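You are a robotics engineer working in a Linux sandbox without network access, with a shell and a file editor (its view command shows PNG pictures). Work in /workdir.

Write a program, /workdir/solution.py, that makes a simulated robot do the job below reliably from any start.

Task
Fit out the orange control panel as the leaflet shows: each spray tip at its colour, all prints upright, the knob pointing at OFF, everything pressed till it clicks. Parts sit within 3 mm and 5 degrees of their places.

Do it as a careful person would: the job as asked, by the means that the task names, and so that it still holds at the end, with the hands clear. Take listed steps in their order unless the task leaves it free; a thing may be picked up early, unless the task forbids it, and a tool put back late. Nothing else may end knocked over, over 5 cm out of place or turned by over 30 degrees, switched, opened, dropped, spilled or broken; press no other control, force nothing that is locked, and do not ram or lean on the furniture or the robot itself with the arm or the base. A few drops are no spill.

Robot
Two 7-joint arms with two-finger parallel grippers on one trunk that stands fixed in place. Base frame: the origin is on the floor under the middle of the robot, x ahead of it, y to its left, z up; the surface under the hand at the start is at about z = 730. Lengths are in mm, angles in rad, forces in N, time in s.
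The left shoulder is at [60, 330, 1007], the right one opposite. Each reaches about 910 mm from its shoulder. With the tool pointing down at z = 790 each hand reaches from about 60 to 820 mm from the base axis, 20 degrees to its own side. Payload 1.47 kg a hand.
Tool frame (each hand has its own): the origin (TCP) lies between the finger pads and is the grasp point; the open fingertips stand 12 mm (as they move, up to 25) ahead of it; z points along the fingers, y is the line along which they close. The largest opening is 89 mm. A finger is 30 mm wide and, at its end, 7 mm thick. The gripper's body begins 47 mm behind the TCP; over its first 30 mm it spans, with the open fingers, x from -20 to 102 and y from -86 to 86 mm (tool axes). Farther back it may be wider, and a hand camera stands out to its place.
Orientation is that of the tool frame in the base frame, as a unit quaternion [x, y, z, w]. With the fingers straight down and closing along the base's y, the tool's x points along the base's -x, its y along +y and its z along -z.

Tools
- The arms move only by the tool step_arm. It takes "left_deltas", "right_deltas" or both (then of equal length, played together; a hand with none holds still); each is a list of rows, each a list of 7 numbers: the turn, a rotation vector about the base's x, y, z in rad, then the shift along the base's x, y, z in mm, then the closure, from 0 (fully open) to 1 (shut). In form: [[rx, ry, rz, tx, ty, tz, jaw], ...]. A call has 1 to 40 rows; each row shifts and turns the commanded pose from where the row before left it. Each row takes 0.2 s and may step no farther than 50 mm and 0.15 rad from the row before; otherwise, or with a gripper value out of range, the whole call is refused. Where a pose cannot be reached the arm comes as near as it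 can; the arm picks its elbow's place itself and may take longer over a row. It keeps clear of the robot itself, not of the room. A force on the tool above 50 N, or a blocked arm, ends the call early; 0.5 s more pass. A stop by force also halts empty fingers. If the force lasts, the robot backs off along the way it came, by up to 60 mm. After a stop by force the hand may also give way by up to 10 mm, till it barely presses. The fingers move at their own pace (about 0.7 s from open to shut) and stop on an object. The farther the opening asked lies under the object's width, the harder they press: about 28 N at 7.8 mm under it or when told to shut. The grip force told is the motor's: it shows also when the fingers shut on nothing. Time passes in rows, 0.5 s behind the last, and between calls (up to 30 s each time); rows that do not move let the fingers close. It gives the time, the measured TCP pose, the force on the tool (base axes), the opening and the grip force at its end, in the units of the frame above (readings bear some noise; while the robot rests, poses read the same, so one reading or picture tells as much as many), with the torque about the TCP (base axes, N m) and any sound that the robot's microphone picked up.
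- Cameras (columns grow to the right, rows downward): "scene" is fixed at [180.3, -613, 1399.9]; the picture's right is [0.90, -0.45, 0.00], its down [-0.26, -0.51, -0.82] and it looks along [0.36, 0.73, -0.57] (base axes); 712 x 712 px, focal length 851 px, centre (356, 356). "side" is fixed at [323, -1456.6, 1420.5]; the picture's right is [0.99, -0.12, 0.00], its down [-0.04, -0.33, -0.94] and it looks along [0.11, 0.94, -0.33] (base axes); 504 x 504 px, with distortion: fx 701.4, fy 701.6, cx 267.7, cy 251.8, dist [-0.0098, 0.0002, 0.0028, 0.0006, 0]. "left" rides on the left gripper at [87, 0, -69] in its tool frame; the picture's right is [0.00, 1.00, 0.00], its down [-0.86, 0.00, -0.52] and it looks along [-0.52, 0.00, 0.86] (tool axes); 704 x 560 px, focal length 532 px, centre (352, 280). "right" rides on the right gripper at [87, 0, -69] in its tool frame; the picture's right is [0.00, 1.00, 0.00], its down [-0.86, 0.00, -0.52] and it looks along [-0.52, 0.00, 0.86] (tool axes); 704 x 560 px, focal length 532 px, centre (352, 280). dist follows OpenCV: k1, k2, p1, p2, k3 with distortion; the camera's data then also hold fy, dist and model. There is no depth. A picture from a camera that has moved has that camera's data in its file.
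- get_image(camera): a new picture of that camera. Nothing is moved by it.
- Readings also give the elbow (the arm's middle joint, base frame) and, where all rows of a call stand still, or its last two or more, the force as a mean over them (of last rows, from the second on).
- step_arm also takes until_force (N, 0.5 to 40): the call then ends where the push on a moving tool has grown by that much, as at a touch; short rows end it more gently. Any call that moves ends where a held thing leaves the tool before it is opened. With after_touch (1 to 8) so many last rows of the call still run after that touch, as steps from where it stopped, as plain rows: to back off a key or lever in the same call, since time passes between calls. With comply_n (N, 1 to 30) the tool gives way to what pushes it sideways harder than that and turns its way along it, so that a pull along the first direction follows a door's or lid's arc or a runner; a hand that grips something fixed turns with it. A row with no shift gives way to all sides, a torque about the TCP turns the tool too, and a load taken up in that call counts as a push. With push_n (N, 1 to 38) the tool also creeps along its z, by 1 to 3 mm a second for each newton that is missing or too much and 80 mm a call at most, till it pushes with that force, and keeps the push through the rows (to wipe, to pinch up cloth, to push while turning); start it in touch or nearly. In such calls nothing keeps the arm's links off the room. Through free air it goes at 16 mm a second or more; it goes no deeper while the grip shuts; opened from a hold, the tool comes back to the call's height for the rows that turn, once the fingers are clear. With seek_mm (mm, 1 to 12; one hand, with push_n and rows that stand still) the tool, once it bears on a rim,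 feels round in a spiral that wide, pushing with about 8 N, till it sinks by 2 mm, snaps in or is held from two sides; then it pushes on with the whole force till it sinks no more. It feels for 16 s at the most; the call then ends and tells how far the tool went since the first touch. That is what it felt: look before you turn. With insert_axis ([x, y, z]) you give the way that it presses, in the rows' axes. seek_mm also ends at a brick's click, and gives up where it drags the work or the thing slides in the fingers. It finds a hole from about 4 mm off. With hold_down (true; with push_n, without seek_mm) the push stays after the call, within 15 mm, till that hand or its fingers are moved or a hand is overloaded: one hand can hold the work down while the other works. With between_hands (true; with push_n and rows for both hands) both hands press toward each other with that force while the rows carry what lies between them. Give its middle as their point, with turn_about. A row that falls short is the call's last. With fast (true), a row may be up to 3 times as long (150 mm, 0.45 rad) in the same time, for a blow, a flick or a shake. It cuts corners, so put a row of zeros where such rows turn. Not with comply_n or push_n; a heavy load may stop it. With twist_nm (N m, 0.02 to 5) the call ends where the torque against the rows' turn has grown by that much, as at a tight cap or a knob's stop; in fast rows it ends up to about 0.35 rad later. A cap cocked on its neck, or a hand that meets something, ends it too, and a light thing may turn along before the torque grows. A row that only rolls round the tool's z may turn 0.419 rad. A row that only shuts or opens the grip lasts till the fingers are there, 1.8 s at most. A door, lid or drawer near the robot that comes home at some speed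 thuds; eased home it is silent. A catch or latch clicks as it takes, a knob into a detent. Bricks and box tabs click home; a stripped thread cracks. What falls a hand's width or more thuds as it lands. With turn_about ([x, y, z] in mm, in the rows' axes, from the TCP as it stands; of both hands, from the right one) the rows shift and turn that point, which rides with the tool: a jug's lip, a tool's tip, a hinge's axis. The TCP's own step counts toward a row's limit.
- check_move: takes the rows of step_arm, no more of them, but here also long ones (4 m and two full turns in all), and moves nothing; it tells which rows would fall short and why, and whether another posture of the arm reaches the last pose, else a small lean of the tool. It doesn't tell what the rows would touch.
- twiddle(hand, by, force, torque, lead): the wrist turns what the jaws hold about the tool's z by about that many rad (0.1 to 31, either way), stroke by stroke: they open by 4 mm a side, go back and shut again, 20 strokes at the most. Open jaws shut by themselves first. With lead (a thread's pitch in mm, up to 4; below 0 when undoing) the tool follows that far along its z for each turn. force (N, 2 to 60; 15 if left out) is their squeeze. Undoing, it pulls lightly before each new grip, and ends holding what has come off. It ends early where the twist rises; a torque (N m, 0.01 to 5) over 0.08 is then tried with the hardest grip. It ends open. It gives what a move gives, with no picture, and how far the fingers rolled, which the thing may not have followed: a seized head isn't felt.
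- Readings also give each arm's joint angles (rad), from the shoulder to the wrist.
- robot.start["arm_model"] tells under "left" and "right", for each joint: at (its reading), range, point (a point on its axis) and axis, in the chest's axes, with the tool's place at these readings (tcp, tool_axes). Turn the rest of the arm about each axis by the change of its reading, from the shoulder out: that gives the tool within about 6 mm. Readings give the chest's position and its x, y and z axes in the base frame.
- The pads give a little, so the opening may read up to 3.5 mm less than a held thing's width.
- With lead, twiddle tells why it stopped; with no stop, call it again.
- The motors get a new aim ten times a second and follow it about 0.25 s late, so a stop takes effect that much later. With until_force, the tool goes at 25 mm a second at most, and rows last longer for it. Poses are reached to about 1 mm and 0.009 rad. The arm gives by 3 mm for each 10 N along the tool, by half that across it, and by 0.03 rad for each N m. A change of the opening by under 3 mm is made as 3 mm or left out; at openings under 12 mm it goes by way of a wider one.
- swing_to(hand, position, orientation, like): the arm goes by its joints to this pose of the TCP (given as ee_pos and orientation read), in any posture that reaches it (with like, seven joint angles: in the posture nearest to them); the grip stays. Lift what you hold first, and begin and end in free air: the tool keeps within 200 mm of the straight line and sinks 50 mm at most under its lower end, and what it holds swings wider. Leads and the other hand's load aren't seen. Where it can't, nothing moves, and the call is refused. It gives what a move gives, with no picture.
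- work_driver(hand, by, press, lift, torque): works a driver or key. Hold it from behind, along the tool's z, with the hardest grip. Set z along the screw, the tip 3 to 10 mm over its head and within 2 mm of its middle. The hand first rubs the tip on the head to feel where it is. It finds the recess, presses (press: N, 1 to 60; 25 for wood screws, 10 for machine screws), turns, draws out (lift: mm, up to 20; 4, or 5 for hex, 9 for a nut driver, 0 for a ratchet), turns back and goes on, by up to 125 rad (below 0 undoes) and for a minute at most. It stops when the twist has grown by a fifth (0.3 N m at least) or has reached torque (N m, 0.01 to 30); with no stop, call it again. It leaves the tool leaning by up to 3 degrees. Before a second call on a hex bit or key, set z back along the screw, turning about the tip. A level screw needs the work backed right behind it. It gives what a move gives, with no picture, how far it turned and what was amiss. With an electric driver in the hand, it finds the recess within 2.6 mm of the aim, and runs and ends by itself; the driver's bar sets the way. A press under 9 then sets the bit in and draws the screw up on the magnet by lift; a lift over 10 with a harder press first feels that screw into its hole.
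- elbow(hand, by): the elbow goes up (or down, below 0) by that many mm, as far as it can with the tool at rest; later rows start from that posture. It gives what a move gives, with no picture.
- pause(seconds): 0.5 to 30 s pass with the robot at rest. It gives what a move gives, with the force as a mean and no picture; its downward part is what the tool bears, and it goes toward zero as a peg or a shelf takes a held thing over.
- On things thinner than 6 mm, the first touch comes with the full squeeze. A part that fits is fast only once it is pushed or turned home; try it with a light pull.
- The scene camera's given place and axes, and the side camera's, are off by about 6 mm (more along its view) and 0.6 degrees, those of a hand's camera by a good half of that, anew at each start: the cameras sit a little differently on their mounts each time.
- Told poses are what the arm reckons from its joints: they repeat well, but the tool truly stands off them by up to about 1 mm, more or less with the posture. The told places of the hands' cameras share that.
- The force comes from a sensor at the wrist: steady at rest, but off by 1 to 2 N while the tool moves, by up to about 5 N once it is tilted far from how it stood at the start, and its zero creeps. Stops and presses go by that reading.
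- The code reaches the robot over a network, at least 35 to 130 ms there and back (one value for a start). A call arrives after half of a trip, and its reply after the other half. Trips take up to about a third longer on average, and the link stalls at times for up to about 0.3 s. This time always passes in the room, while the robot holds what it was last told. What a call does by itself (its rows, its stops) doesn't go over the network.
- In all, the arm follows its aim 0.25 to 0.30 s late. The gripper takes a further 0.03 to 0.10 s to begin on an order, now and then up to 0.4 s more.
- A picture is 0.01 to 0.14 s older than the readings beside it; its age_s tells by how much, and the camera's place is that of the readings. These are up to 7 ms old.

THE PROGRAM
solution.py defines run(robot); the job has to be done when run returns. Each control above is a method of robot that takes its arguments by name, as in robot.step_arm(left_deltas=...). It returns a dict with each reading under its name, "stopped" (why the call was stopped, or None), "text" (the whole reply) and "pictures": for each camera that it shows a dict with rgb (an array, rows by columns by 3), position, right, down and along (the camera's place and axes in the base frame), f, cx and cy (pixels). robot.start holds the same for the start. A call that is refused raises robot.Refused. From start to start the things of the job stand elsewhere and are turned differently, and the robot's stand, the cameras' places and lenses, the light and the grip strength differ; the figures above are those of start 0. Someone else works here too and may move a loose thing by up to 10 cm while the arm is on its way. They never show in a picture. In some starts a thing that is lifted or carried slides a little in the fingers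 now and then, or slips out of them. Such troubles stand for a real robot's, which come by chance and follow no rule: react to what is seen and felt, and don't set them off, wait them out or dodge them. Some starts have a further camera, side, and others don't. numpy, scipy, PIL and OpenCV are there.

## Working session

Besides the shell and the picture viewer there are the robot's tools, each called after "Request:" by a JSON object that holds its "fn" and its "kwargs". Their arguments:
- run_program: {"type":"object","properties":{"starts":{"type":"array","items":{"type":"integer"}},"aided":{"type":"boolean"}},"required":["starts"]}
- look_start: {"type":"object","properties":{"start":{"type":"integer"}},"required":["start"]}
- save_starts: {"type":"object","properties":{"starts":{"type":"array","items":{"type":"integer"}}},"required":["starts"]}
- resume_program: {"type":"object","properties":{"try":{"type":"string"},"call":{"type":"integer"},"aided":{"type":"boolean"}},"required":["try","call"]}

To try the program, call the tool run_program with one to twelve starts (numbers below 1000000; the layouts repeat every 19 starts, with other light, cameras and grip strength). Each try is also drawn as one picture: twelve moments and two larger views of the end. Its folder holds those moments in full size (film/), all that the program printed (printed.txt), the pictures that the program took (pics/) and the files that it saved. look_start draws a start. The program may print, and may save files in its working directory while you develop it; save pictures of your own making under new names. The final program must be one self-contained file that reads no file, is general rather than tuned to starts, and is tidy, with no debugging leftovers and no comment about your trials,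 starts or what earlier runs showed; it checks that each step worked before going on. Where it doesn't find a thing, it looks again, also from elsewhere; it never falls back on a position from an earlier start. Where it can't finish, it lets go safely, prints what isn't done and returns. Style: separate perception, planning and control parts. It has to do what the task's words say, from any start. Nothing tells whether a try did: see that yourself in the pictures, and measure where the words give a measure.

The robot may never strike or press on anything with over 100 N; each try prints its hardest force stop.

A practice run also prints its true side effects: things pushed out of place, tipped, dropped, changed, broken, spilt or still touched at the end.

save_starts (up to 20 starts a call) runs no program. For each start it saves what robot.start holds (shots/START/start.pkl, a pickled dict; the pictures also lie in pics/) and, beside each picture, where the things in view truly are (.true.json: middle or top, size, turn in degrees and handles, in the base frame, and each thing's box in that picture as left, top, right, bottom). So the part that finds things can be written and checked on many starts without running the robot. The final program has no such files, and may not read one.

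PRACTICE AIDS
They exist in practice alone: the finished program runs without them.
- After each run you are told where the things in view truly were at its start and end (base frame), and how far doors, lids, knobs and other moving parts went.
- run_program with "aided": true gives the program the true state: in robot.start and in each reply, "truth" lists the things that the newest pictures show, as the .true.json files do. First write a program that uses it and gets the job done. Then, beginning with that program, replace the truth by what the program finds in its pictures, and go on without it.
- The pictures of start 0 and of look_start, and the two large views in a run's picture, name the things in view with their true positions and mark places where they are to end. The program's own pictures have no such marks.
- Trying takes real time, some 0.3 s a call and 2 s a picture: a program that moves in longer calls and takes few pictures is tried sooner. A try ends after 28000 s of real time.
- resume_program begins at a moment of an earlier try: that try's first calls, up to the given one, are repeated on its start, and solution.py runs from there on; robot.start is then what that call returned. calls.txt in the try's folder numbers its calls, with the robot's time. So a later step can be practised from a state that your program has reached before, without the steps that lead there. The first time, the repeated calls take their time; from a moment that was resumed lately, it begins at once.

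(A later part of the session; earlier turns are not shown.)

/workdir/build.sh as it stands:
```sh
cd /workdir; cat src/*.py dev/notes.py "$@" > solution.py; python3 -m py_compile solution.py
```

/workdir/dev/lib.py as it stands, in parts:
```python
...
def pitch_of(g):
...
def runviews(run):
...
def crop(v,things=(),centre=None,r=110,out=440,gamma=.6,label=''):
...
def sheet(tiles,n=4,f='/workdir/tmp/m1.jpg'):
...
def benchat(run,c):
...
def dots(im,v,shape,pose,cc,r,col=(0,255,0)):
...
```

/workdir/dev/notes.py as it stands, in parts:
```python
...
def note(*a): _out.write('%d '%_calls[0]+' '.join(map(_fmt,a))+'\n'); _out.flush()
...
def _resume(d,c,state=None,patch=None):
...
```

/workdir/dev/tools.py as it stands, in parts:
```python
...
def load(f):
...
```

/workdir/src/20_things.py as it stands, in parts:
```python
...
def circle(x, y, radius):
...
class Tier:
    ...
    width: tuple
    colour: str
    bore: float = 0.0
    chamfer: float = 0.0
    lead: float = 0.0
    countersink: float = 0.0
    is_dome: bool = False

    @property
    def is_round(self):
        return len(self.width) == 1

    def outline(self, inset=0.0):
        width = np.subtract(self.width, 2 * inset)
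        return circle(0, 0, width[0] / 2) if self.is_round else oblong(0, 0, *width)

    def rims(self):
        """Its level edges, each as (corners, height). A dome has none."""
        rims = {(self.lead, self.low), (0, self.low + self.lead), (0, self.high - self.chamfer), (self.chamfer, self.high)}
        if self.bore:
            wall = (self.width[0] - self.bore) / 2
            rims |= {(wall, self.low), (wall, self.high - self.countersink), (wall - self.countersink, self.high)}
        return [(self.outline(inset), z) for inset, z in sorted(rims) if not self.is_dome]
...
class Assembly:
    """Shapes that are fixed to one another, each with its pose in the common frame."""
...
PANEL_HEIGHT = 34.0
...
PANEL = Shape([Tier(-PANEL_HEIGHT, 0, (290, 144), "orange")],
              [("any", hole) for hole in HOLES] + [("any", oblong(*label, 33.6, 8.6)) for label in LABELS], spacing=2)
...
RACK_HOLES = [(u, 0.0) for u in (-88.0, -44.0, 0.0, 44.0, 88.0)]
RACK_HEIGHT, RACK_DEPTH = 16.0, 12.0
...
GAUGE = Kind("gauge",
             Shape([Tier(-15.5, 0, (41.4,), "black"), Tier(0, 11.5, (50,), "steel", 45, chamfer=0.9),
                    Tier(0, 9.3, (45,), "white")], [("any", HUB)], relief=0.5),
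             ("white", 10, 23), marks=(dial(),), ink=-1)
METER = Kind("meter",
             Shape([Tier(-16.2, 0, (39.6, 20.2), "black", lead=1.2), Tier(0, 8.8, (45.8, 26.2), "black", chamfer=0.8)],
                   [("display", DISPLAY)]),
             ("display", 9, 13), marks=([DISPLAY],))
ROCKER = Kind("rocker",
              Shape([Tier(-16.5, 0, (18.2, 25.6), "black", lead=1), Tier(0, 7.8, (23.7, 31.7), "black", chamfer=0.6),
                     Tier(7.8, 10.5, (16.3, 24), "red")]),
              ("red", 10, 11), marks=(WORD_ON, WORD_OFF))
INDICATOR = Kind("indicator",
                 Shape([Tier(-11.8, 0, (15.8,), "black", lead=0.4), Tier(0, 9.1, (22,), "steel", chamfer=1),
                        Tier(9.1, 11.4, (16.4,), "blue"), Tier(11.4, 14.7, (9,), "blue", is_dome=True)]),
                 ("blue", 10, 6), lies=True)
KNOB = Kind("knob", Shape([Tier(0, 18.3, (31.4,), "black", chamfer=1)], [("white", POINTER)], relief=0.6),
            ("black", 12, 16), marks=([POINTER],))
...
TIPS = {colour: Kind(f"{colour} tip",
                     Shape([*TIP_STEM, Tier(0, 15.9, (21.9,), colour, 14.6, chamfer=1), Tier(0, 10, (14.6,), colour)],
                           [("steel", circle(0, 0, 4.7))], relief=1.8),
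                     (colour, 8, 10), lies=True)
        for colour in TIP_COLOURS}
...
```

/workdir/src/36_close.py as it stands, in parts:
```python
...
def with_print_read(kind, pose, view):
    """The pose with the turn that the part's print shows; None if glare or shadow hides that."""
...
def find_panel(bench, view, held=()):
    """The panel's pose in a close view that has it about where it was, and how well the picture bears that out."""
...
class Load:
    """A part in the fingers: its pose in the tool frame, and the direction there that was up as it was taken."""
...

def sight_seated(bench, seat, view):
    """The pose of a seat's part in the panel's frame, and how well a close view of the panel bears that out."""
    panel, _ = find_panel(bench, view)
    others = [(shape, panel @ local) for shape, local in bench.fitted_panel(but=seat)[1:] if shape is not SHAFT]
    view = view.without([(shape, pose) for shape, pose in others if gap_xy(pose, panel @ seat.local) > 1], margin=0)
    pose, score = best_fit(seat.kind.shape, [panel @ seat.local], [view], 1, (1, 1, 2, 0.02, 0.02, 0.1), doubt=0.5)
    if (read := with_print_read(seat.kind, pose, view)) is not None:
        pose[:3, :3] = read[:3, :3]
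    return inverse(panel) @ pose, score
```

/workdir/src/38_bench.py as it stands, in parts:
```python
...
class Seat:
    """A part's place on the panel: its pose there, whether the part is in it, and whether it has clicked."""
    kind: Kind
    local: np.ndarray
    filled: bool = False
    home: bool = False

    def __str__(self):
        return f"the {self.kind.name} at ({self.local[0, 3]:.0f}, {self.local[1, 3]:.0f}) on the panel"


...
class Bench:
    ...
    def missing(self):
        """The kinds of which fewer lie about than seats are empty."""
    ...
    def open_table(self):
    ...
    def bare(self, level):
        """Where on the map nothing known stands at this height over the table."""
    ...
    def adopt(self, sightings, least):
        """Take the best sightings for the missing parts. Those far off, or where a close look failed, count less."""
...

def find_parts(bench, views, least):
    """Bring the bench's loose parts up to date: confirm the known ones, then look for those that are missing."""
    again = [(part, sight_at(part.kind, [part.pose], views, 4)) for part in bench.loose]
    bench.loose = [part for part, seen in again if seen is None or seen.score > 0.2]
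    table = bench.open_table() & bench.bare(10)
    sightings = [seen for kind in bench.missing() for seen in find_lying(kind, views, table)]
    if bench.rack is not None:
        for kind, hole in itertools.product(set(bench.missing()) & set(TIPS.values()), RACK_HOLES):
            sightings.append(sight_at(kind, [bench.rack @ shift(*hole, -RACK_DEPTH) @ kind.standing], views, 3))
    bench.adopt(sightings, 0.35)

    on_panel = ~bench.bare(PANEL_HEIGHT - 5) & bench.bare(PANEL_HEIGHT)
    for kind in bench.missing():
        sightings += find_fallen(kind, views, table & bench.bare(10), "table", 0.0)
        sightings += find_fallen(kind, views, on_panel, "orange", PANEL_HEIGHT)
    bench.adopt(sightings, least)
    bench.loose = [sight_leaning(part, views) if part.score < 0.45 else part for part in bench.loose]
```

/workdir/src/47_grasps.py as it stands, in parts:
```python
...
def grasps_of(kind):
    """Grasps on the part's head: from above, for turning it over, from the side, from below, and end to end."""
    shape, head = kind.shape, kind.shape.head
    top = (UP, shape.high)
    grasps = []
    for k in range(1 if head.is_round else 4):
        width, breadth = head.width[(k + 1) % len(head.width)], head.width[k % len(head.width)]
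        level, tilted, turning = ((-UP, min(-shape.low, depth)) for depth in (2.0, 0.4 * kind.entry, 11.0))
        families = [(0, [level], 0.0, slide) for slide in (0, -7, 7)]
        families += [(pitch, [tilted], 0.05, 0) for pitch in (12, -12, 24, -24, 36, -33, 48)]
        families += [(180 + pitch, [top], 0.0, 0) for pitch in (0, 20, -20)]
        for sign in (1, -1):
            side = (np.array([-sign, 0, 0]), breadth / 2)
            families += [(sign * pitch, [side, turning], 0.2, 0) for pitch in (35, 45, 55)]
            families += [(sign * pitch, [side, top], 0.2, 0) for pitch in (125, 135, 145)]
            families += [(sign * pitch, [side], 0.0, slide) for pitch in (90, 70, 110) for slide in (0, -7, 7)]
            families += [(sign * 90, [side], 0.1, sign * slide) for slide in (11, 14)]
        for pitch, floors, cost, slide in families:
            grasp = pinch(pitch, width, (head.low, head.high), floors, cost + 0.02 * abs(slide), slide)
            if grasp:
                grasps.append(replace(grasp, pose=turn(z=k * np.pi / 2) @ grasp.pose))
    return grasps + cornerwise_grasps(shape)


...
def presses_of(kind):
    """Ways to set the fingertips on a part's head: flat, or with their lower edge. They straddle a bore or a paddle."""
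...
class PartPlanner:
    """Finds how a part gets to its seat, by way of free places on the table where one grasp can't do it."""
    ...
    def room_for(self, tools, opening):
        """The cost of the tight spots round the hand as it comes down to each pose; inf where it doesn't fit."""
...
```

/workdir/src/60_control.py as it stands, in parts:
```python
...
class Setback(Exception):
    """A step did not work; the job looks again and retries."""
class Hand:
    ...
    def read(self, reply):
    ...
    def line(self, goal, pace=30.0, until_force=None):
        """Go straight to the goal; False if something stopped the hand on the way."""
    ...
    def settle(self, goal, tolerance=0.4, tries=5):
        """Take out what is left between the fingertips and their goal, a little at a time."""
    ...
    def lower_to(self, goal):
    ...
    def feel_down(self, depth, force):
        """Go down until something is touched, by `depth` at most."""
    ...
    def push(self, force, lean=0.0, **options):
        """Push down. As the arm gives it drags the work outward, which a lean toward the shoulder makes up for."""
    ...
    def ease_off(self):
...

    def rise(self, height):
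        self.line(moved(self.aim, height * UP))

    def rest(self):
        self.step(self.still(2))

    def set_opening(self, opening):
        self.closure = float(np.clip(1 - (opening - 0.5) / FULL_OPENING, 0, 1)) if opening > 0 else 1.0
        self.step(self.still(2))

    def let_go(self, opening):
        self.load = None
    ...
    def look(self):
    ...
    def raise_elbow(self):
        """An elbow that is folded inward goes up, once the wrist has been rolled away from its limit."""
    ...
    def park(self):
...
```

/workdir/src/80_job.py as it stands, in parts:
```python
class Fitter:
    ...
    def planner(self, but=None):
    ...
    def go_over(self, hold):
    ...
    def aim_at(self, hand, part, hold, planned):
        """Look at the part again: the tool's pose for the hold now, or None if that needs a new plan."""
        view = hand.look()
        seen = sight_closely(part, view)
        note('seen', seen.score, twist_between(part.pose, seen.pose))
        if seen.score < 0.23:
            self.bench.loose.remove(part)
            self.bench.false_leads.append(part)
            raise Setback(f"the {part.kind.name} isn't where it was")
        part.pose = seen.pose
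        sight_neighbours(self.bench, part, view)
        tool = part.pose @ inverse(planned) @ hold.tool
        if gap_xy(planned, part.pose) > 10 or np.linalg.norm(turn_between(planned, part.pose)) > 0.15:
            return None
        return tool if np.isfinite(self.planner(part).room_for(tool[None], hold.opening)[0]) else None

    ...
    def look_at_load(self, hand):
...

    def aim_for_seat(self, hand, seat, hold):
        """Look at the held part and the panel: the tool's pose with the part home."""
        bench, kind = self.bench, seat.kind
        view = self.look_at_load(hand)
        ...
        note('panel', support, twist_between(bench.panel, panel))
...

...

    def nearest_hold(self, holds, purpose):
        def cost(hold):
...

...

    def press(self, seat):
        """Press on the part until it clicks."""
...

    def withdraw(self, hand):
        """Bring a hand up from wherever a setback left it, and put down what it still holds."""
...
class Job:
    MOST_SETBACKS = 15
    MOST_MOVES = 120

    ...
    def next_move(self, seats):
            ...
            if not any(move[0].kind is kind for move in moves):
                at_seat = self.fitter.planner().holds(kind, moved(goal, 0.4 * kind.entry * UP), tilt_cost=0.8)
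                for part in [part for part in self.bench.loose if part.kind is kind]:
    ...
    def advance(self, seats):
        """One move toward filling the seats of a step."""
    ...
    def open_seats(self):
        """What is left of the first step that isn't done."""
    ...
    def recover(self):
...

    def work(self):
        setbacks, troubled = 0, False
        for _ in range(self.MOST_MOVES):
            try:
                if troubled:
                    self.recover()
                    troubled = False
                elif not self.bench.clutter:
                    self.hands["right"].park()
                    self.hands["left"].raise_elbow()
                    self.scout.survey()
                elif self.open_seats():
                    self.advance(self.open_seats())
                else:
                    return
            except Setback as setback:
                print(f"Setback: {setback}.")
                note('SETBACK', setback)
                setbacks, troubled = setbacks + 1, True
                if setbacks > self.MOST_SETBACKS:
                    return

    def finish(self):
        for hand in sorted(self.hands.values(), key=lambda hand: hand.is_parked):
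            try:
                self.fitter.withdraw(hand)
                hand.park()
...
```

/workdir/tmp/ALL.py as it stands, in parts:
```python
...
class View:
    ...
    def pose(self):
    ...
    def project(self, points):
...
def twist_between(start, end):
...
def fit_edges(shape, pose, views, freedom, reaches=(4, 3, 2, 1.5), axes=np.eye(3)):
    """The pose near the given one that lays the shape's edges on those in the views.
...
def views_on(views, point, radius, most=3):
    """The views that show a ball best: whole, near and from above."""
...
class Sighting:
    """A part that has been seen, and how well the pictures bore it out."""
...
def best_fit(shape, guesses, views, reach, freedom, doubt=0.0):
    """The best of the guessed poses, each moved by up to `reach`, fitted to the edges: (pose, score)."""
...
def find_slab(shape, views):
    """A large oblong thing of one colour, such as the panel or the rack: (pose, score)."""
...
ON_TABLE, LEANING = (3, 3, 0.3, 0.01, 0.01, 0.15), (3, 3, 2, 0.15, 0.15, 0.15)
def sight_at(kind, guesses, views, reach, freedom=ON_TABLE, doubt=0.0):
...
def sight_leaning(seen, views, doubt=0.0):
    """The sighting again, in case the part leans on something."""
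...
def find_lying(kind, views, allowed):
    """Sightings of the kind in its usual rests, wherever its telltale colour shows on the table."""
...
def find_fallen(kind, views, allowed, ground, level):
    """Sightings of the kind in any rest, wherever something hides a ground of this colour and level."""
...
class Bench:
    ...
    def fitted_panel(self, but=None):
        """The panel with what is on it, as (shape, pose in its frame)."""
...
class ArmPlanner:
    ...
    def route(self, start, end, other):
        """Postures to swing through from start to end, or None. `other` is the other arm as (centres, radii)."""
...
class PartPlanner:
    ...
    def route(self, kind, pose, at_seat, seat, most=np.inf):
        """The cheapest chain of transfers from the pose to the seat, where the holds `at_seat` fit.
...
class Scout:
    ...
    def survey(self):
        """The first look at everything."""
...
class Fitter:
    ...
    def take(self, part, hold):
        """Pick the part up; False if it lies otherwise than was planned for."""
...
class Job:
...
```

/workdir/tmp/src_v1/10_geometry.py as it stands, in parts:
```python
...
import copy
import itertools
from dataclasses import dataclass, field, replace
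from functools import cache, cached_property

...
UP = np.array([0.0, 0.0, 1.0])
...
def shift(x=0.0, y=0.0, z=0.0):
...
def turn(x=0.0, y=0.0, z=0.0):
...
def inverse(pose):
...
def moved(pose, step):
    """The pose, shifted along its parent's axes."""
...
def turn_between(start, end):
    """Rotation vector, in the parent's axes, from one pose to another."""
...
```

```bash
cd /workdir && python3 - <<'E'
def sub(f,a,b,n=1):
    s=open(f).read(); assert s.count(a)>=1,(f,a); open(f,'w').write(s.replace(a,b) if n==0 else s.replace(a,b,n))
def between(f,a,b,new):
    s=open(f).read(); i=s.index(a); j=s.index(b,i) if b else len(s); open(f,'w').write(s[:i]+new+s[j:])
sub('src/20_things.py','''    @property
    def standing(self):''','''    @property
    def well_in(self):
        """The height over its seat from which the part slides on by itself, as far as its catch."""
        return 0.4 * self.entry

    @property
    def standing(self):''')
sub('src/47_grasps.py','0.4 * kind.entry','kind.well_in')
sub('src/80_job.py','0.4 * kind.entry * UP','kind.well_in * UP')
sub('src/60_control.py','''    def rise(self, height):
        self.line(moved(self.aim, height * UP))
''','''    def rise(self, height):
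        goal = moved(self.aim, height * UP)
        if not self.line(goal):
            self.line(goal)
        self.aim = self.pose.copy()

    def pull_free(self, height):
        """Lift what has just been gripped; False if it is stuck."""
        goal = moved(self.aim, height * UP)
        return any(self.line(goal, pace=5.0, until_force=4) for _ in range(2))
''')
f='src/80_job.py'
sub(f,'''        self.bench.loose.remove(part)
        hand.load = Load(kind, held, hand.pose[2, :3].copy())
        hand.rise(PartPlanner.LIFT)
''','''        if not hand.pull_free(20):
            raise Setback(f"the {kind.name} is stuck")
        self.bench.loose.remove(part)
        hand.load = Load(kind, held, hand.pose[2, :3].copy())
        hand.rise(PartPlanner.LIFT - 20)
''')
between(f,'    def aim_for_seat','    def nearest_hold','''    def track_panel(self, view, held=()):
        panel, support = find_panel(self.bench, view, held)
        note('panel', support, twist_between(self.bench.panel, panel))
        if support < 0.35:
            raise Setback("the panel isn't where it was")
        self.bench.panel = panel

    def aim_for_seat(self, hand, seat, hold):
        """Look at the held part and the panel: the tool's pose with the part home."""
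        kind, view = seat.kind, self.look_at_load(hand)
        self.track_panel(view, [(kind.shape, hand.pose @ hand.load.pose)])
        home = self.bench.panel @ seat.local @ turn(z=hold.spin * (not kind.has_print)) @ inverse(hand.load.pose)
        room = self.planner().room_for(moved(home, (0.6 * kind.entry + 1) * UP)[None], hand.opening)[0]
        if np.isinf(room) or np.linalg.norm(turn_between(hold.tool, home)) > 0.35:
            raise Setback(f"the {kind.name} lies badly in the fingers")
        return home

    @staticmethod
    def work_in(hand, home):
        """Ease the held part into its hole, feeling round for it where it catches; False if it doesn't go."""
        kind, stalls = hand.load.kind, 0
        hand.feel_down(kind.entry + 1.5, 3)
        note('touch', twist_between(home, hand.pose), hand.force, hand.stopped is not None)
        while (left := hand.pose[2, 3] - home[2, 3]) > kind.well_in + 0.7:
            if stalls > 2:
                return False
            if stalls or left > kind.entry - 1:
                hand.push(10, seek_mm=3)
            else:
                hand.push(7, comply_n=1)
            note('seek' if stalls or left > kind.entry - 1 else 'push', twist_between(home, hand.pose), hand.force)
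            stalls += hand.pose[2, 3] - home[2, 3] > left - 0.7
        hand.ease_off()
        return True

    def insert(self, seat, hold):
        """Bring the held part into its seat, as far as it slides."""
        hand, entry = self.go_over(hold), seat.kind.entry
        for heights in ((25, 4, 1.5), (4, 1.5)):
            for height in heights:
                home = self.aim_for_seat(hand, seat, hold)
                hand.lower_to(moved(home, (entry + height) * UP))
            hand.settle(moved(home, (entry + 1.5) * UP), 0.25, 8)
            note('hover', twist_between(home, hand.pose))
            if self.work_in(hand, home):
                hand.let_go(hold.opening)
                seat.filled = True
                hand.rise(PartPlanner.LIFT - 10)
                return
            hand.rise(home[2, 3] + entry + 20 - hand.pose[2, 3])
        raise Setback(f"the {seat.kind.name} didn't go in")

''')
between(f,'    def press(self','    def withdraw','''    def check_print(self, seat, view):
        """A part whose print isn't upright counts as loose again, so that it is taken out and put in anew."""
        seen = sight_seated(self.bench, seat, view)
        note('seated', seen.score, twist_between(self.bench.panel @ seat.local, seen.pose))
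        if seen.score > 0.3 and abs(turn_between(self.bench.panel, seen.pose)[2]) > 0.06:
            seat.filled = False
            self.bench.loose.insert(0, seen)
            raise Setback(f"the {seat.kind.name} isn't upright")

    def press(self, seat):
        """Press on the part until it clicks."""
        kind, planned = seat.kind, self.bench.panel
        holds = self.planner(seat).holds(kind, planned @ seat.local, presses_of(kind), tilt_cost=0.8)
        hold = self.nearest_hold(holds, f"press the {kind.name}")
        self.hands[hold.hand].set_opening(hold.opening)
        hand = self.go_over(hold)
        view = hand.look()
        self.track_panel(view)
        if kind.has_print:
            self.check_print(seat, view)
        home = self.bench.panel @ inverse(planned) @ hold.tool

        def proud():
            return hand.pose[2, 3] - home[2, 3]

        hand.lower_to(moved(home, (kind.entry + 8) * UP))
        hand.settle(moved(home, (kind.entry + 8) * UP))
        hand.feel_down(kind.entry + 12, 3)
        note('top', twist_between(home, hand.pose), hand.force)
        for _ in range(3):
            hand.push(7)
            note('   7', twist_between(home, hand.pose), hand.force)
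            if proud() < kind.well_in:
                break
        seat.filled = -2.5 < proud() < kind.well_in + 1.5
        if not seat.filled:
            raise Setback(f"the {kind.name} doesn't sit in its seat")
        for force in (17, 21, 25, 30, 36):
            hand.push(force, lean=0.27)
            note('  ', force, twist_between(home, hand.pose), hand.force)
            if hand.heard and proud() < 1.5:
                break
        seat.filled = seat.home = proud() < 2.5
        hand.rise(PartPlanner.LIFT + 15)
        if not seat.home:
            raise Setback(f"the {kind.name} doesn't go home")

''')
between(f,'    def work(self)','    def finish','''    def work(self):
        """Go on until the job is done, or until setbacks keep one seat from being filled."""
        setbacks, troubled = Counter(), False
        for _ in range(self.MOST_MOVES):
            progress = sum(seat.home for seat in self.bench.seats)
            try:
                if troubled:
                    self.recover()
                    troubled = False
                elif not self.bench.clutter:
                    self.hands["right"].park()
                    self.hands["left"].raise_elbow()
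                    self.scout.survey()
                elif self.open_seats():
                    self.advance(self.open_seats())
                else:
                    return
            except Setback as setback:
                print(f"Setback: {setback}.")
                note('SETBACK', setback)
                setbacks[progress] += 1
                troubled = True
                if setbacks[progress] > self.MOST_SETBACKS:
                    return

''')
sub(f,'MOST_SETBACKS = 15\n    MOST_MOVES = 120','MOST_SETBACKS = 8\n    MOST_MOVES = 200')
sub('src/10_geometry.py','import itertools\n','import itertools\nfrom collections import Counter\n')
between('src/36_close.py','def sight_seated',None,'''def sight_seated(bench, seat, view):
    """A sighting of the part that has just been put into the seat, with its print read."""
    kind, guess = seat.kind, bench.panel @ seat.local @ shift(z=1.5)
    seen = Sighting(kind, *best_fit(kind.shape, [guess], [view], 1, (1, 1, 1, 0.02, 0.02, 0.05), doubt=0.5))
    if (read := with_print_read(kind, seen.pose, view)) is not None:
        seen.pose[:3, :3] = read[:3, :3]
    return seen


''')
between('src/38_bench.py','\n\n\n\ndef find_parts',None,'''

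def find_in_seat(bench, seat, views):
    """A sighting of the seat's part if it has stuck on its way in."""
    kind, home = seat.kind, bench.panel @ seat.local
    rough = sight_at(kind, [home @ shift(z=share * kind.entry) for share in (0.15, 0.45, 0.75, 1.05)], views, 5, LEANING)
    return rough and sight_leaning(rough, views)


def find_parts(bench, views, least):
    """Bring the bench's loose parts up to date: confirm the known ones, then look for those that are missing."""
    again = [(part, sight_at(part.kind, [part.pose], views, 4)) for part in bench.loose]
    bench.loose = [part for part, seen in again if seen is None or seen.score > 0.2]
    table = bench.open_table() & bench.bare(10)
    sightings = [seen for kind in bench.missing() for seen in find_lying(kind, views, table)]
    if bench.rack is not None:
        for kind, hole in itertools.product(set(bench.missing()) & set(TIPS.values()), RACK_HOLES):
            sightings.append(sight_at(kind, [bench.rack @ shift(*hole, -RACK_DEPTH) @ kind.standing], views, 3))
    bench.adopt(sightings, 0.35)

    on_panel = ~bench.bare(PANEL_HEIGHT - 5) & bench.bare(PANEL_HEIGHT)
    for kind in bench.missing():
        sightings += [find_in_seat(bench, seat, views) for seat in bench.seats if seat.kind is kind and seat.tried and not seat.filled]
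        sightings += find_fallen(kind, views, table & bench.bare(10), "table", 0.0)
        sightings += find_fallen(kind, views, on_panel, "orange", PANEL_HEIGHT)
    bench.adopt(sightings, least)
    bench.loose = [sight_leaning(part, views) if part.score < 0.45 else part for part in bench.loose]


''')
sub('src/38_bench.py',' and seat.tried','')
E
cat > tmp/e6.py <<'E'
exec(open('dev/lib.py').read())
for run,c0,c1,name in (('020_start1',403,470,'gauge'),('020_start4',290,370,'grommet')):
    get=runviews(run); print([l[:100] for l in open(get.dir+'/notes.txt') if 'SETBACK' in l or 'stock' in l][:4]); print([c for c in get.calls if c0<c<c1])
E
python3 tmp/e6.py
```

```text
["65 stock [('grommet', 0.76, [693.0, 442.0, 737.0]), ('gauge', 0.74, [449.0, 152.0, 744.0]), ('gromme", "403 SETBACK the gauge doesn't go home\n", "533 stock [('knob', 0.64, [405.0, 241.0, 739.0]), ('red tip', 0.64, [629.0, -35.0, 750.0]), ('yellow", "538 SETBACK the gauge isn't where it was\n"]
[408, 411, 414, 418, 421, 424, 427, 430, 433, 438, 441, 444, 447, 450, 453, 458, 461, 464, 467]
["66 stock [('gauge', 0.84, [447.0, 278.0, 743.0]), ('grommet', 0.78, [470.0, 127.0, 737.0]), ('gromme", "292 SETBACK the grommet doesn't go home\n", "421 stock [('gauge', 0.84, [447.0, 278.0, 743.0]), ('meter', 0.66, [535.0, 115.0, 743.0]), ('black t", '421 SETBACK no part can be brought to the grommet at (104, 40) on the panel\n']
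[296, 299, 302, 306, 309, 312, 315, 318, 321, 326, 329, 332, 335, 338, 341, 346, 349, 352, 355, 358, 362, 365, 368]
```

```bash
cd /workdir && cat > tmp/e6.py <<'E'
exec(open('dev/lib.py').read())
T=[]
for run,c0,c1,name in (('020_start1',403,533,'gauge'),('020_start4',292,421,'grommet')):
    get=runviews(run); V=[get(c) for c in get.calls if c0<c<c1]; b,arms=benchat(run,c0)
    b.panel=find_slab(PANEL,V)[0]
    b.panel=fit_edges(Assembly(b.fitted_panel()),b.panel,views_on(V,b.panel[:3,3],100),(3,3,1,.003,.003,.02)).pose
    for seat in b.seats:
        if not seat.filled and (seat.kind.name==name or seat.kind in (METER,ROCKER,KNOB,INDICATOR,TIPS['black'])):
            t=time.time(); s=find_in_seat(b,seat,V); print(seat,'%.2f'%s.score,(twist_between(b.panel@seat.local,s.pose)*(1,1,1,57,57,57)).round(1),'%.1fs'%(time.time()-t))
            if seat.kind.name==name:
                for v in views_on(V,s.middle,30): im=crop(v,[],s.middle,r=70,out=420); dots(im,v,s.kind.shape,s.pose,v.project(s.middle),70); T.append(im)
                b.loose.append(s); pl=PartPlanner(arms,b,s); goal=b.panel@seat.local
                r=pl.route(s.kind,s.pose,pl.holds(s.kind,moved(goal,s.kind.well_in*UP),tilt_cost=.8),goal); print(r and [(t.take.hand,pitch_of(t.take.grasp),round(t.cost,1)) for t in r]); b.loose.pop()
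sheet(T,3)
E
python3 tmp/e6.py
```

```text
the gauge at (-102, -34) on the panel 0.60 [-2.6  1.1  2.9  2.9 -4.   2.1] 0.6s
[('left', 0, np.float64(1.2))]
the rocker at (58, -34) on the panel 0.05 [-4.6  3.4 -3.4  5.9 27.1 -0.1] 0.5s
the indicator at (16, -34) on the panel 0.02 [ -2.2   4.2   4.8 -31.2 -14.   -0.7] 0.4s
the knob at (110, -34) on the panel 0.01 [-9.4  6.1  6.6 21.6 -0.4  1.8] 0.4s
the black tip at (104, 40) on the panel 0.21 [-4.4 -3.   1.1 -2.8 -0.1  1.2] 0.5s
the grommet at (104, 40) on the panel 0.32 [-0.3  1.8  5.2 33.3  8.   0.2] 0.5s
[('left', 36, np.float64(1.7))]
the meter at (-36, -34) on the panel 0.02 [ 3.1 -0.5  7.4  4.   5.3  0.9] 0.5s
the rocker at (58, -34) on the panel 0.03 [ 2.6  3.2 -1.3 11.6 -4.9 -0.4] 0.5s
the indicator at (16, -34) on the panel 0.02 [-2.4 -2.3  5.1  4.7 -0.6  0.5] 0.5s
the knob at (110, -34) on the panel 0.01 [-10.4   5.7   7.2  21.1   4.6   2.7] 0.4s
the black tip at (104, 40) on the panel 0.24 [ 3.   2.7  1.6 -0.7  0.1  1.1] 0.5s
```

View /workdir/tmp/m1.jpg

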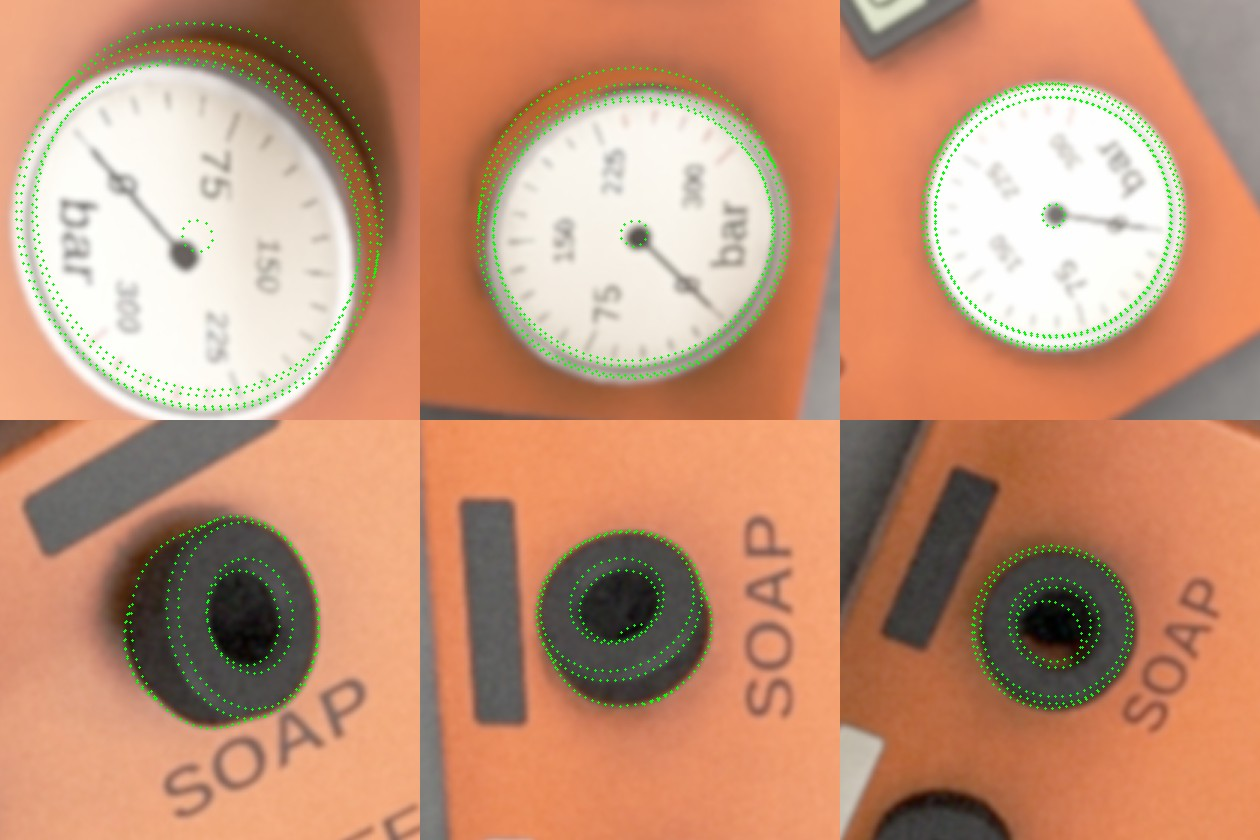

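```bash
cd /workdir && python3 - <<'E'
exec(open('dev/edit.py').read()) if False else None
open('dev/edit.py','w').write('''
def sub(f,a,b,n=1):
    s=open(f).read(); assert s.count(a)>=1,(f,a); open(f,'w').write(s.replace(a,b) if n==0 else s.replace(a,b,n))
def between(f,a,b,new):
    s=open(f).read(); i=s.index(a); j=s.index(b,i) if b else len(s); open(f,'w').write(s[:i]+new+s[j:])
''')
exec(open('dev/edit.py').read())
between('src/38_bench.py','    kind, home = seat.kind, bench.panel @ seat.local','\n\ndef find_parts','''    kind, home = seat.kind, bench.panel @ seat.local
    leans = [(0, 0), *circle(0, 0, 0.15)[::12], *circle(0, 0, 0.33)[::8]]
    guesses = [home @ shift(z=height) @ turn(*lean) for height in np.arange(1, kind.entry + 2, 2) for lean in leans]
    return sight_at(kind, guesses, views, 6, LEANING)
''')
sub('src/38_bench.py','''        sightings += [find_in_seat(bench, seat, views) for seat in bench.seats if seat.kind is kind and not seat.filled]
''','''        sightings += [find_in_seat(bench, seat, views) for seat in bench.seats
                      if seat.kind is kind and seat.tried and not seat.filled]
''')
sub('src/38_bench.py','''whether the part is in it, and whether it has clicked."""
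    kind: Kind
    local: np.ndarray
''','''whether it was brought there, is in, and has clicked."""
    kind: Kind
    local: np.ndarray
    tried: bool = False
''')
sub('src/80_job.py','''        hand, entry = self.go_over(hold), seat.kind.entry
''','''        seat.tried = True
        hand, entry = self.go_over(hold), seat.kind.entry
''')
E
sed -i "s/ or seat.kind in (METER,ROCKER,KNOB,INDICATOR,TIPS\['black'\])//" tmp/e6.py; python3 tmp/e6.py
```

```text
the gauge at (-102, -34) on the panel 0.63 [ -2.2  -0.4   7.6   0.5 -11.6   3.5] 2.4s
[('left', 0, np.float64(1.2))]
the grommet at (104, 40) on the panel 0.29 [-0.2  1.8  5.2 27.3  2.7 -3.6] 1.0s
[('left', 24, np.float64(1.5))]
```

View /workdir/tmp/m1.jpg

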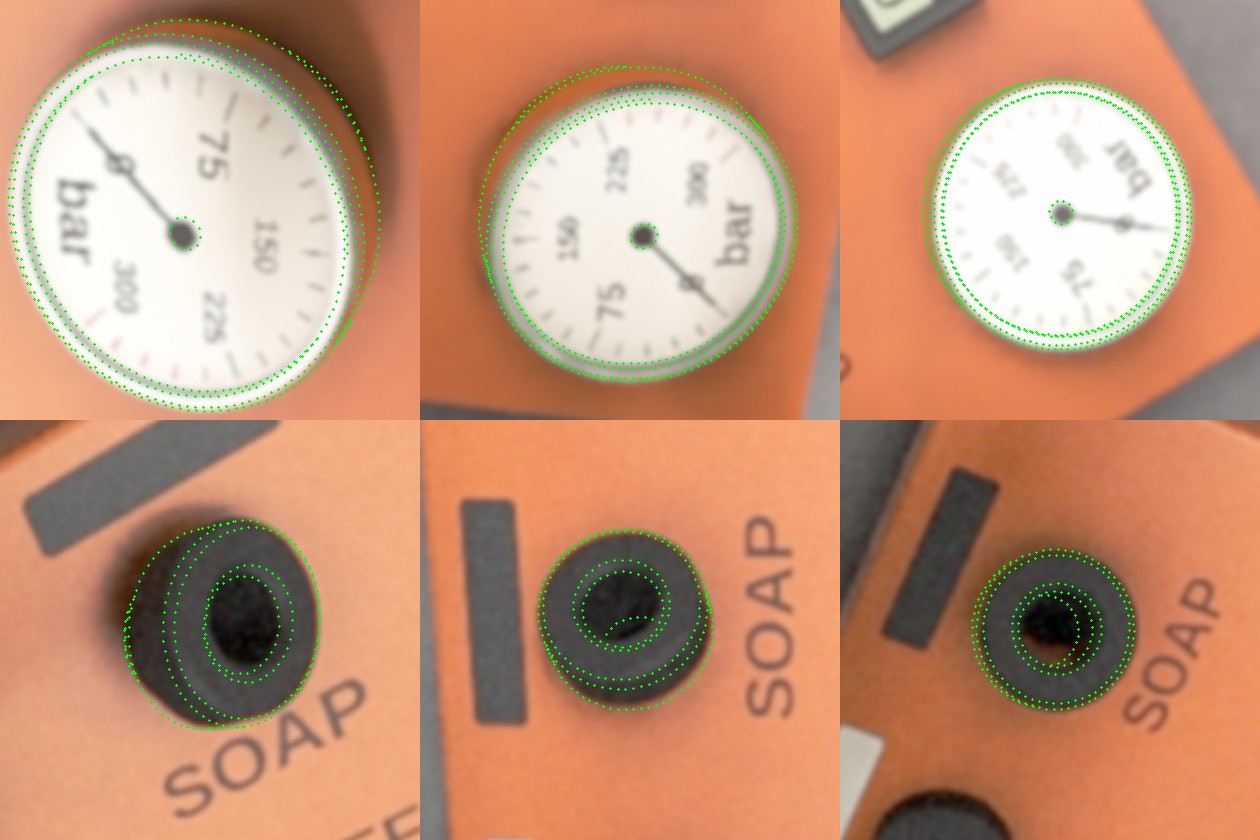

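```bash
cd /workdir && grep "==" runs/020_start4/notes.txt | head -6 | cut -c1-80; cat > dev/exp.py <<'E'
Job.MOST_SETBACKS=3
def _patch(job):
    b=job.bench
    for s in b.seats: s.tried=True
    b.loose=[p for p in b.loose if p.kind is not GAUGE]
    job.recover()
_resume('020_start1',403,360,_patch)
E
sh build.sh dev/exp.py
```

```text
66 == grommet [469.6 126.8 737.1] [('left', 0, (1.3))]
111 == grommet [694.4 393.5 736.7] [('left', 0, (1.4))]
156 == grommet [362.4 357.7 737.4] [('left', 12, (1.4))]
205 == grommet [779.0 289.1 737.2] [('left', 12, (1.5))]
252 == grommet [604.1 441.2 736.7] [('left', -12, (1.6))]
```

Request:
{"fn": "resume_program", "kwargs": {"try": "020_start1", "call": 403}}

```text
start 1: the program ran to its end; ended at 1844 s after 737 calls; force stops 1, the hardest at 50 N; side effects: none; picture: runs/022_start1/film.png
truly, at the start (base frame, mm): control panel middle [601.0, 176.0, 753.0], turned -97.0 degrees; grommet middle [631.0, 401.0, 737.0], turned -16.0 degrees; red spray tip middle [629.0, -35.0, 750.0], turned -90.0 degrees; grommet middle [802.0, 393.0, 737.0], turned 55.0 degrees; yellow spray tip middle [315.0, 46.0, 741.0], turned -83.0 degrees; grommet middle [457.0, 457.0, 737.0], turned -33.0 degrees; green spray tip middle [673.0, -35.0, 750.0], turned -90.0 degrees; grommet middle [422.0, 402.0, 737.0], turned -82.0 degrees; white spray tip middle [408.0, -35.0, 741.0], turned -135.0 degrees; grommet middle [694.0, 443.0, 737.0], turned -144.0 degrees; black spray tip middle [521.0, 1.0, 741.0], turned 173.0 degrees; pressure gauge middle [450.0, 151.0, 743.0], turned 135.0 degrees; hour meter middle [443.0, 320.0, 742.0], turned 140.0 degrees; blue indicator middle [627.0, 447.0, 741.0], turned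 179.0 degrees; rocker unit middle [577.0, 408.0, 744.0], turned -52.0 degrees; soap knob middle [405.0, 241.0, 739.0], turned -117.0 degrees
truly, at the end (base frame, mm): control panel middle [599.0, 174.0, 753.0], turned -98.0 degrees; red spray tip middle [653.0, 272.0, 772.0], turned 172.0 degrees; grommet middle [625.0, 65.0, 765.0], turned 166.0 degrees; yellow spray tip middle [646.0, 220.0, 772.0], turned 23.0 degrees; grommet middle [632.0, 117.0, 765.0], turned -58.0 degrees; green spray tip middle [639.0, 168.0, 772.0], turned 35.0 degrees; white spray tip middle [632.0, 117.0, 772.0], turned -113.0 degrees; black spray tip middle [625.0, 65.0, 772.0], turned -91.0 degrees; pressure gauge middle [579.0, 279.0, 762.0], turned -97.0 degrees; hour meter middle [570.0, 214.0, 761.0], turned -98.0 degrees; rocker unit middle [558.0, 121.0, 763.0], turned -98.0 degrees; soap knob middle [551.0, 69.0, 774.0], turned -96.0 degrees; new piston middle [545.0, -215.0, 752.0], turned -90.0 degrees; yellow tray middle [605.0, -490.0, 741.0], turned -90.0 degrees; piston guide middle [545.0, -145.0, 740.0], turned -90.0 degrees
Setback: the left arm can't swing there: it found no way there; nothing moved.
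The panel is fitted out.
```

```bash
cd /workdir; cut -c1-130 runs/022*/notes.txt | head -150
```

```text
453 slab 0.67 [601.6 174.6 763.7] -97.21
470 stock [('knob', 0.64, [405.0, 241.0, 739.0]), ('red tip', 0.64, [629.0, -35.0, 750.0]), ('yellow tip', 0.54, [315.0, 46.0, 741
470 == gauge [578.9 280.7 771.2] [('left', 0, (1.2))]
474 seen 0.61 [-0.9 -0.8 -2.2|-0.7 7.2 -1.0]
477 seen 0.38 [-2.8 0.6 0.1|0.4 -1.3 -1.4]
487 grip 50.00 50 23.80 [0.1 -0.2 1.4] [0.5 0.3 0.2|0.2 0.2 -0.2]
492 in hand 0.40 [2.7 -0.2 -2.2|1.2 5.3 -1.6] 50.00
492 panel 0.64 [0.4 0.8 0.6|0.0 -0.0 0.0]
495 in hand 0.52 [1.1 -0.3 -1.4|-0.4 2.2 -0.9] 50.00
495 panel 0.49 [0.5 -0.3 0.4|-0.0 0.1 0.2]
498 in hand 0.49 [0.0 -0.0 -0.0|0.0 0.1 0.0] 50.00
498 panel 0.45 [-0.2 0.0 0.0|-0.1 0.0 -0.0]
501 hover [-0.2 0.1 16.8|0.1 -0.1 -0.0]
502 touch [-0.1 0.1 6.0|0.2 -0.2 -0.0] [0.2 -0.1 0.9] True
509 panel 0.64 [-0.4 -0.0 0.2|0.0 0.0 -0.1]
509 seated 0.75 [-0.2 -0.1 -0.4|0.3 0.2 0.5]
516 top [1.1 0.2 -0.5|0.1 0.0 0.2] [0.6 0.2 2.3]
517    7 [1.3 0.2 -0.6|0.1 0.0 0.2] [-1.0 0.5 5.7]
518    17 [1.1 0.2 -0.8|0.1 -0.4 0.2] [-3.3 1.1 14.8]
519 HEARD snap
519    21 [0.7 0.6 -1.7|0.1 -0.4 0.2] [-4.7 0.9 21.2]
520 == rocker [576.2 407.3 746.0] [('left', 12, (1.3))]
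524 seen 0.56 [0.2 -0.2 -0.0|0.1 -0.1 -0.4]
527 seen 0.56 [0.0 0.5 0.0|-0.3 -0.3 0.5]
532 grip 32.00 31.70 26.40 [0.1 -0.3 0.6] [-0.2 0.4 -0.6|0.2 -0.2 0.2]
537 in hand 0.59 [-0.4 -0.5 -0.4|0.1 -0.5 -0.4] 32.00
537 panel 0.68 [-1.3 0.2 -0.2|0.0 0.0 -0.2]
540 in hand 0.60 [0.2 -0.0 -0.2|-0.0 0.3 -0.1] 32.00
540 panel 0.59 [0.1 0.1 0.2|-0.1 -0.0 -0.1]
543 in hand 0.60 [0.3 -0.0 -0.2|0.0 0.2 0.0] 32.00
543 panel 0.62 [0.3 0.1 -0.0|-0.0 -0.0 0.0]
550 hover [-0.1 -0.2 18.2|0.1 -0.0 -0.1]
551 touch [-0.1 -0.5 6.2|0.1 -0.0 -0.1] [-0.1 -0.3 0.8] True
558 panel 0.62 [-0.2 -0.2 -0.3|0.1 0.1 0.3]
558 seated 0.58 [-0.3 -0.1 1.0|-0.2 -1.2 -1.3]
565 top [0.3 0.2 0.7|0.2 -0.0 0.2] [0.0 0.1 0.9]
566    7 [0.7 0.1 0.3|0.2 -0.2 0.2] [-1.1 0.7 5.7]
567 HEARD snap
567    17 [1.2 0.1 -1.2|-0.2 -0.5 0.2] [-2.7 1.9 15.4]
568 STOPPED stopped in row 1 (left hand): the held thing left the tool; the commanded pose is now the measured one
569 == indicator [624.1 447.3 742.5] [('left', 90, (1.4)), ('right', -35, (2.0)), ('left', 0, (1.2))]
573 seen 0.58 [2.1 -0.1 -0.0|0.0 0.2 0.0]
576 seen 0.53 [-0.1 -0.2 -0.1|0.0 0.4 -0.0]
588 grip 21.60 22 25.30 [0.3 0.1 0.4] [-0.2 0.7 0.2|-0.2 -0.1 0.2]
593 in hand 0.72 [-0.4 -0.3 0.1|0.0 0.0 -0.3] 21.60
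595 down [0.2 -0.1 1.3|0.2 -0.2 0.3] True
597 == indicator [425.1 144.9 741.0] [('right', -35, (2.0)), ('left', 0, (1.2))]
602 seen 0.41 [-3.6 0.6 0.0|0.1 -0.0 0.1]
605 seen 0.69 [-0.2 -0.3 0.0|0.0 -0.0 0.1]
615 grip 21.60 22 24.50 [-1.1 0.6 -1.2] [-0.1 -0.1 0.3|-0.1 -0.0 0.4]
621 in hand 0.69 [0.1 -0.0 0.0|-0.3 -0.3 0.2] 21.60
623 down [-0.1 0.2 0.4|-0.1 -0.2 0.2] True
625 == indicator [424.9 55.2 741.8] [('left', 0, (1.2))]
630 seen 0.71 [-0.3 -0.4 -0.0|-0.1 0.1 0.0]
633 seen 0.75 [0.0 0.1 0.0|-0.0 -0.2 0.0]
641 grip 22.00 22 24.80 [0.2 0.2 0.6] [-0.6 0.1 -0.3|-0.2 -0.4 0.0]
646 in hand 0.64 [-0.5 -0.3 -0.2|-0.1 0.3 0.0] 22.00
646 panel 0.66 [1.6 -0.5 0.0|0.0 0.0 -0.1]
649 in hand 0.67 [-0.1 -0.0 0.0|0.0 -0.5 -0.0] 22.00
649 panel 0.55 [0.1 0.2 0.2|-0.0 -0.0 0.0]
652 in hand 0.63 [0.1 0.0 0.0|-0.1 0.4 -0.0] 22.00
652 panel 0.58 [-0.2 -0.5 0.3|-0.1 0.0 -0.1]
661 hover [0.6 0.1 13.6|-0.3 0.1 -0.1]
662 touch [0.4 0.3 9.1|-0.2 0.1 -0.1] [0.0 1.0 0.3] True
663 push [-0.7 -0.4 4.0|-0.3 0.1 -0.1] [0.5 0.7 1.2]
670 panel 0.67 [-0.2 -0.7 -0.4|0.0 0.0 -0.0]
673 top [0.1 -0.4 0.1|0.1 0.3 -0.1] [0.4 0.1 0.7]
674    7 [0.6 -0.5 -0.1|0.1 0.2 -0.1] [-0.7 0.5 5.9]
675 HEARD snap
675    17 [0.5 -0.4 -1.3|0.0 -0.1 -0.1] [-3.2 1.3 14.9]
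676 == knob [404.8 241.5 730.3] [('left', 0, (1.1))]
680 seen 0.60 [0.7 0.2 0.1|-0.1 0.1 0.0]
683 seen 0.63 [-0.1 -0.1 0.1|-0.2 -0.1 -0.2]
689 grip 31.70 31.40 26.40 [-0.0 0.4 0.8] [-0.2 0.0 -0.0|0.4 0.1 0.1]
694 in hand 0.73 [-0.4 -0.3 0.1|-0.1 0.1 0.4] 31.70
694 panel 0.67 [-0.6 0.6 0.2|0.1 0.0 0.1]
697 in hand 0.72 [0.0 -0.0 -0.0|-0.2 -0.1 0.0] 31.70
697 panel 0.58 [0.4 -0.2 0.1|0.0 -0.0 -0.0]
700 in hand 0.68 [0.1 -0.0 -0.1|0.0 0.2 -0.1] 31.70
700 panel 0.60 [0.1 -0.2 -0.0|-0.0 -0.0 -0.0]
709 hover [-0.3 0.2 13.8|-0.2 0.0 0.3]
710 touch [-0.2 0.3 9.1|-0.2 0.2 0.3] [-0.3 0.4 0.6] True
711 push [-0.8 0.5 4.5|-0.0 0.2 0.3] [-1.5 1.3 5.8]
718 panel 0.66 [-0.7 -0.0 -0.1|-0.1 0.0 -0.2]
718 seated 0.57 [0.1 -0.1 1.0|-0.3 -0.2 1.7]
725 top [0.7 0.1 0.1|-0.1 -0.2 0.1] [0.5 0.3 1.1]
726    7 [1.0 0.0 -0.0|-0.1 -0.4 0.1] [-0.4 0.8 5.5]
727    17 [1.1 0.0 -0.3|-0.3 -0.7 0.1] [-2.9 2.4 15.1]
728 HEARD snap
728    21 [0.9 -0.3 -1.1|0.0 -0.6 0.1] [-5.1 3.4 21.4]
729 == red tip [629.5 -35.5 750.9] [('left', 0, (1.1))]
733 seen 0.66 [-0.8 0.7 0.0|0.2 0.5 -0.0]
736 seen 0.58 [-0.3 0.2 0.1|0.1 0.4 -0.0]
746 grip 22.00 21.90 26.10 [0.2 0.4 0.9] [-0.5 0.1 -0.3|-0.1 -0.2 -0.1]
751 in hand 0.63 [-0.4 -0.4 -0.2|0.1 -0.3 0.0] 22.00
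751 panel 0.63 [1.4 -0.9 -0.3|-0.1 -0.0 0.0]
754 in hand 0.67 [0.2 -0.0 -0.1|0.0 0.1 -0.0] 22.00
754 panel 0.56 [-0.1 0.2 0.0|-0.0 -0.0 0.0]
757 in hand 0.67 [0.2 0.0 -0.2|-0.0 0.1 0.0] 22.00
757 panel 0.55 [0.1 -0.1 0.1|-0.0 0.0 0.0]
766 hover [-0.4 0.6 19.0|0.1 -0.1 -0.0]
767 touch [0.0 0.4 12.4|0.1 -0.1 -0.0] [0.9 1.4 1.4] True
768 push [0.1 0.4 11.1|0.1 -0.1 -0.0] [-0.7 1.4 4.1]
769 push [-0.1 0.7 7.9|0.0 -0.4 -0.0] [0.4 1.0 4.4]
770 push [-0.3 0.8 6.2|0.1 -0.1 -0.0] [-0.0 0.7 4.6]
777 panel 0.60 [-0.5 -0.2 -0.0|-0.0 -0.0 -0.0]
784 top [-0.1 0.1 5.5|-0.1 0.2 0.0] [-0.1 0.2 1.5]
785    7 [0.8 -0.0 5.3|-0.0 -0.0 0.0] [-0.5 0.5 4.8]
786    17 [1.0 -0.2 4.5|0.0 -0.5 0.0] [-2.4 0.7 13.2]
787 HEARD snap
787 STOPPED stopped in row 3 (left hand): the force on the tool passed its limit at 50 N (the readings are from after the stop); t
787    21 [0.2 -0.0 -0.3|0.1 -0.1 0.0] [-3.3 0.7 17.9]
788 == green tip [672.9 -34.4 751.2] [('left', 12, (1.2))]
792 seen 0.74 [0.4 -0.6 0.0|-0.0 -0.0 -0.0]
795 seen 0.66 [-0.3 0.1 0.2|0.2 0.0 0.0]
802 grip 22.00 21.90 26.20 [0.2 0.7 1.1] [-0.3 -0.0 0.7|-0.2 -0.2 0.2]
807 in hand 0.68 [-0.5 -0.3 -0.0|-0.3 -0.9 -0.1] 22.00
807 panel 0.65 [-0.7 0.5 0.0|-0.0 -0.1 0.0]
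810 in hand 0.66 [0.2 0.0 -0.0|-0.1 0.4 -0.0] 22.00
810 panel 0.57 [-0.3 0.4 0.7|-0.0 -0.1 0.0]
813 in hand 0.65 [0.1 0.0 -0.1|0.0 -0.1 0.0] 22.00
813 panel 0.57 [0.3 -0.2 0.2|0.0 -0.0 0.0]
822 hover [0.1 -0.0 18.5|0.3 -0.1 0.3]
823 touch [-0.1 -0.3 14.0|0.3 0.1 0.3] [0.2 0.4 1.2] True
824 push [-0.2 -0.3 11.1|0.3 0.1 0.3] [-1.4 0.6 3.5]
825 push [-0.3 -0.3 9.8|0.2 -0.2 0.3] [-1.7 0.7 5.0]
826 push [-0.3 -0.3 6.9|0.2 -0.2 0.3] [-0.2 0.1 4.4]
833 panel 0.64 [-1.2 0.7 -0.7|-0.0 -0.0 0.0]
837 top [0.1 0.1 5.1|-0.1 -0.1 -0.0] [-0.3 0.9 1.4]
838    7 [1.0 -0.3 4.9|-0.2 -0.4 -0.0] [-0.8 0.5 4.7]
839 HEARD snap
839    17 [-0.2 0.3 -1.1|-0.1 -0.6 -0.0] [-1.1 0.6 10.3]
840 == yellow tip [314.7 46.6 740.9] [('left', 55, (2.4))]
844 seen 0.67 [-0.5 0.1 -0.0|0.4 0.0 -0.1]
847 seen 0.72 [0.2 0.3 0.3|0.0 0.0 -0.0]
857 grip 22.00 21.90 26.50 [0.1 1.4 1.6] [0.0 0.2 0.5|-0.2 -0.1 0.0]
862 SETBACK the left arm can't swing there: it found no way there; nothing moved
866 in hand 0.72 [-0.1 -0.4 -0.4|-0.2 0.1 -0.3] 22.00
868 down [-0.2 -0.0 1.1|-0.2 -0.1 -0.0] True
922 slab 0.62 [600.7 174.7 763.9] -97.22
939 stock [('yellow tip', 1.0, [425.0, 55.0, 746.0]), ('white tip', 0.47, [408.0, -35.0, 741.0]), ('black tip', 0.38, [521.0, 2.0,
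939 == yellow tip [424.7 55.0 747.0] [('left', 0, (1.1))]
943 seen 0.71 [0.7 0.0 0.0|-0.1 0.3 0.0]
946 seen 0.67 [-0.4 -0.2 0.1|0.0 0.2 -0.0]
956 grip 22.00 21.90 25.30 [0.1 0.7 1.2] [-0.3 -0.3 -0.1|-0.1 -0.1 0.0]
961 in hand 0.62 [0.2 -0.4 -0.4|0.1 -0.3 0.0] 22.00
961 panel 0.64 [0.0 -1.1 0.7|-0.0 0.0 -0.0]
964 in hand 0.63 [0.1 0.0 0.0|-0.0 0.2 0.0] 22.00
964 panel 0.60 [0.1 0.0 0.5|-0.0 -0.1 0.1]
967 in hand 0.62 [0.2 -0.0 -0.2|0.0 -0.1 0.0] 22.00
```

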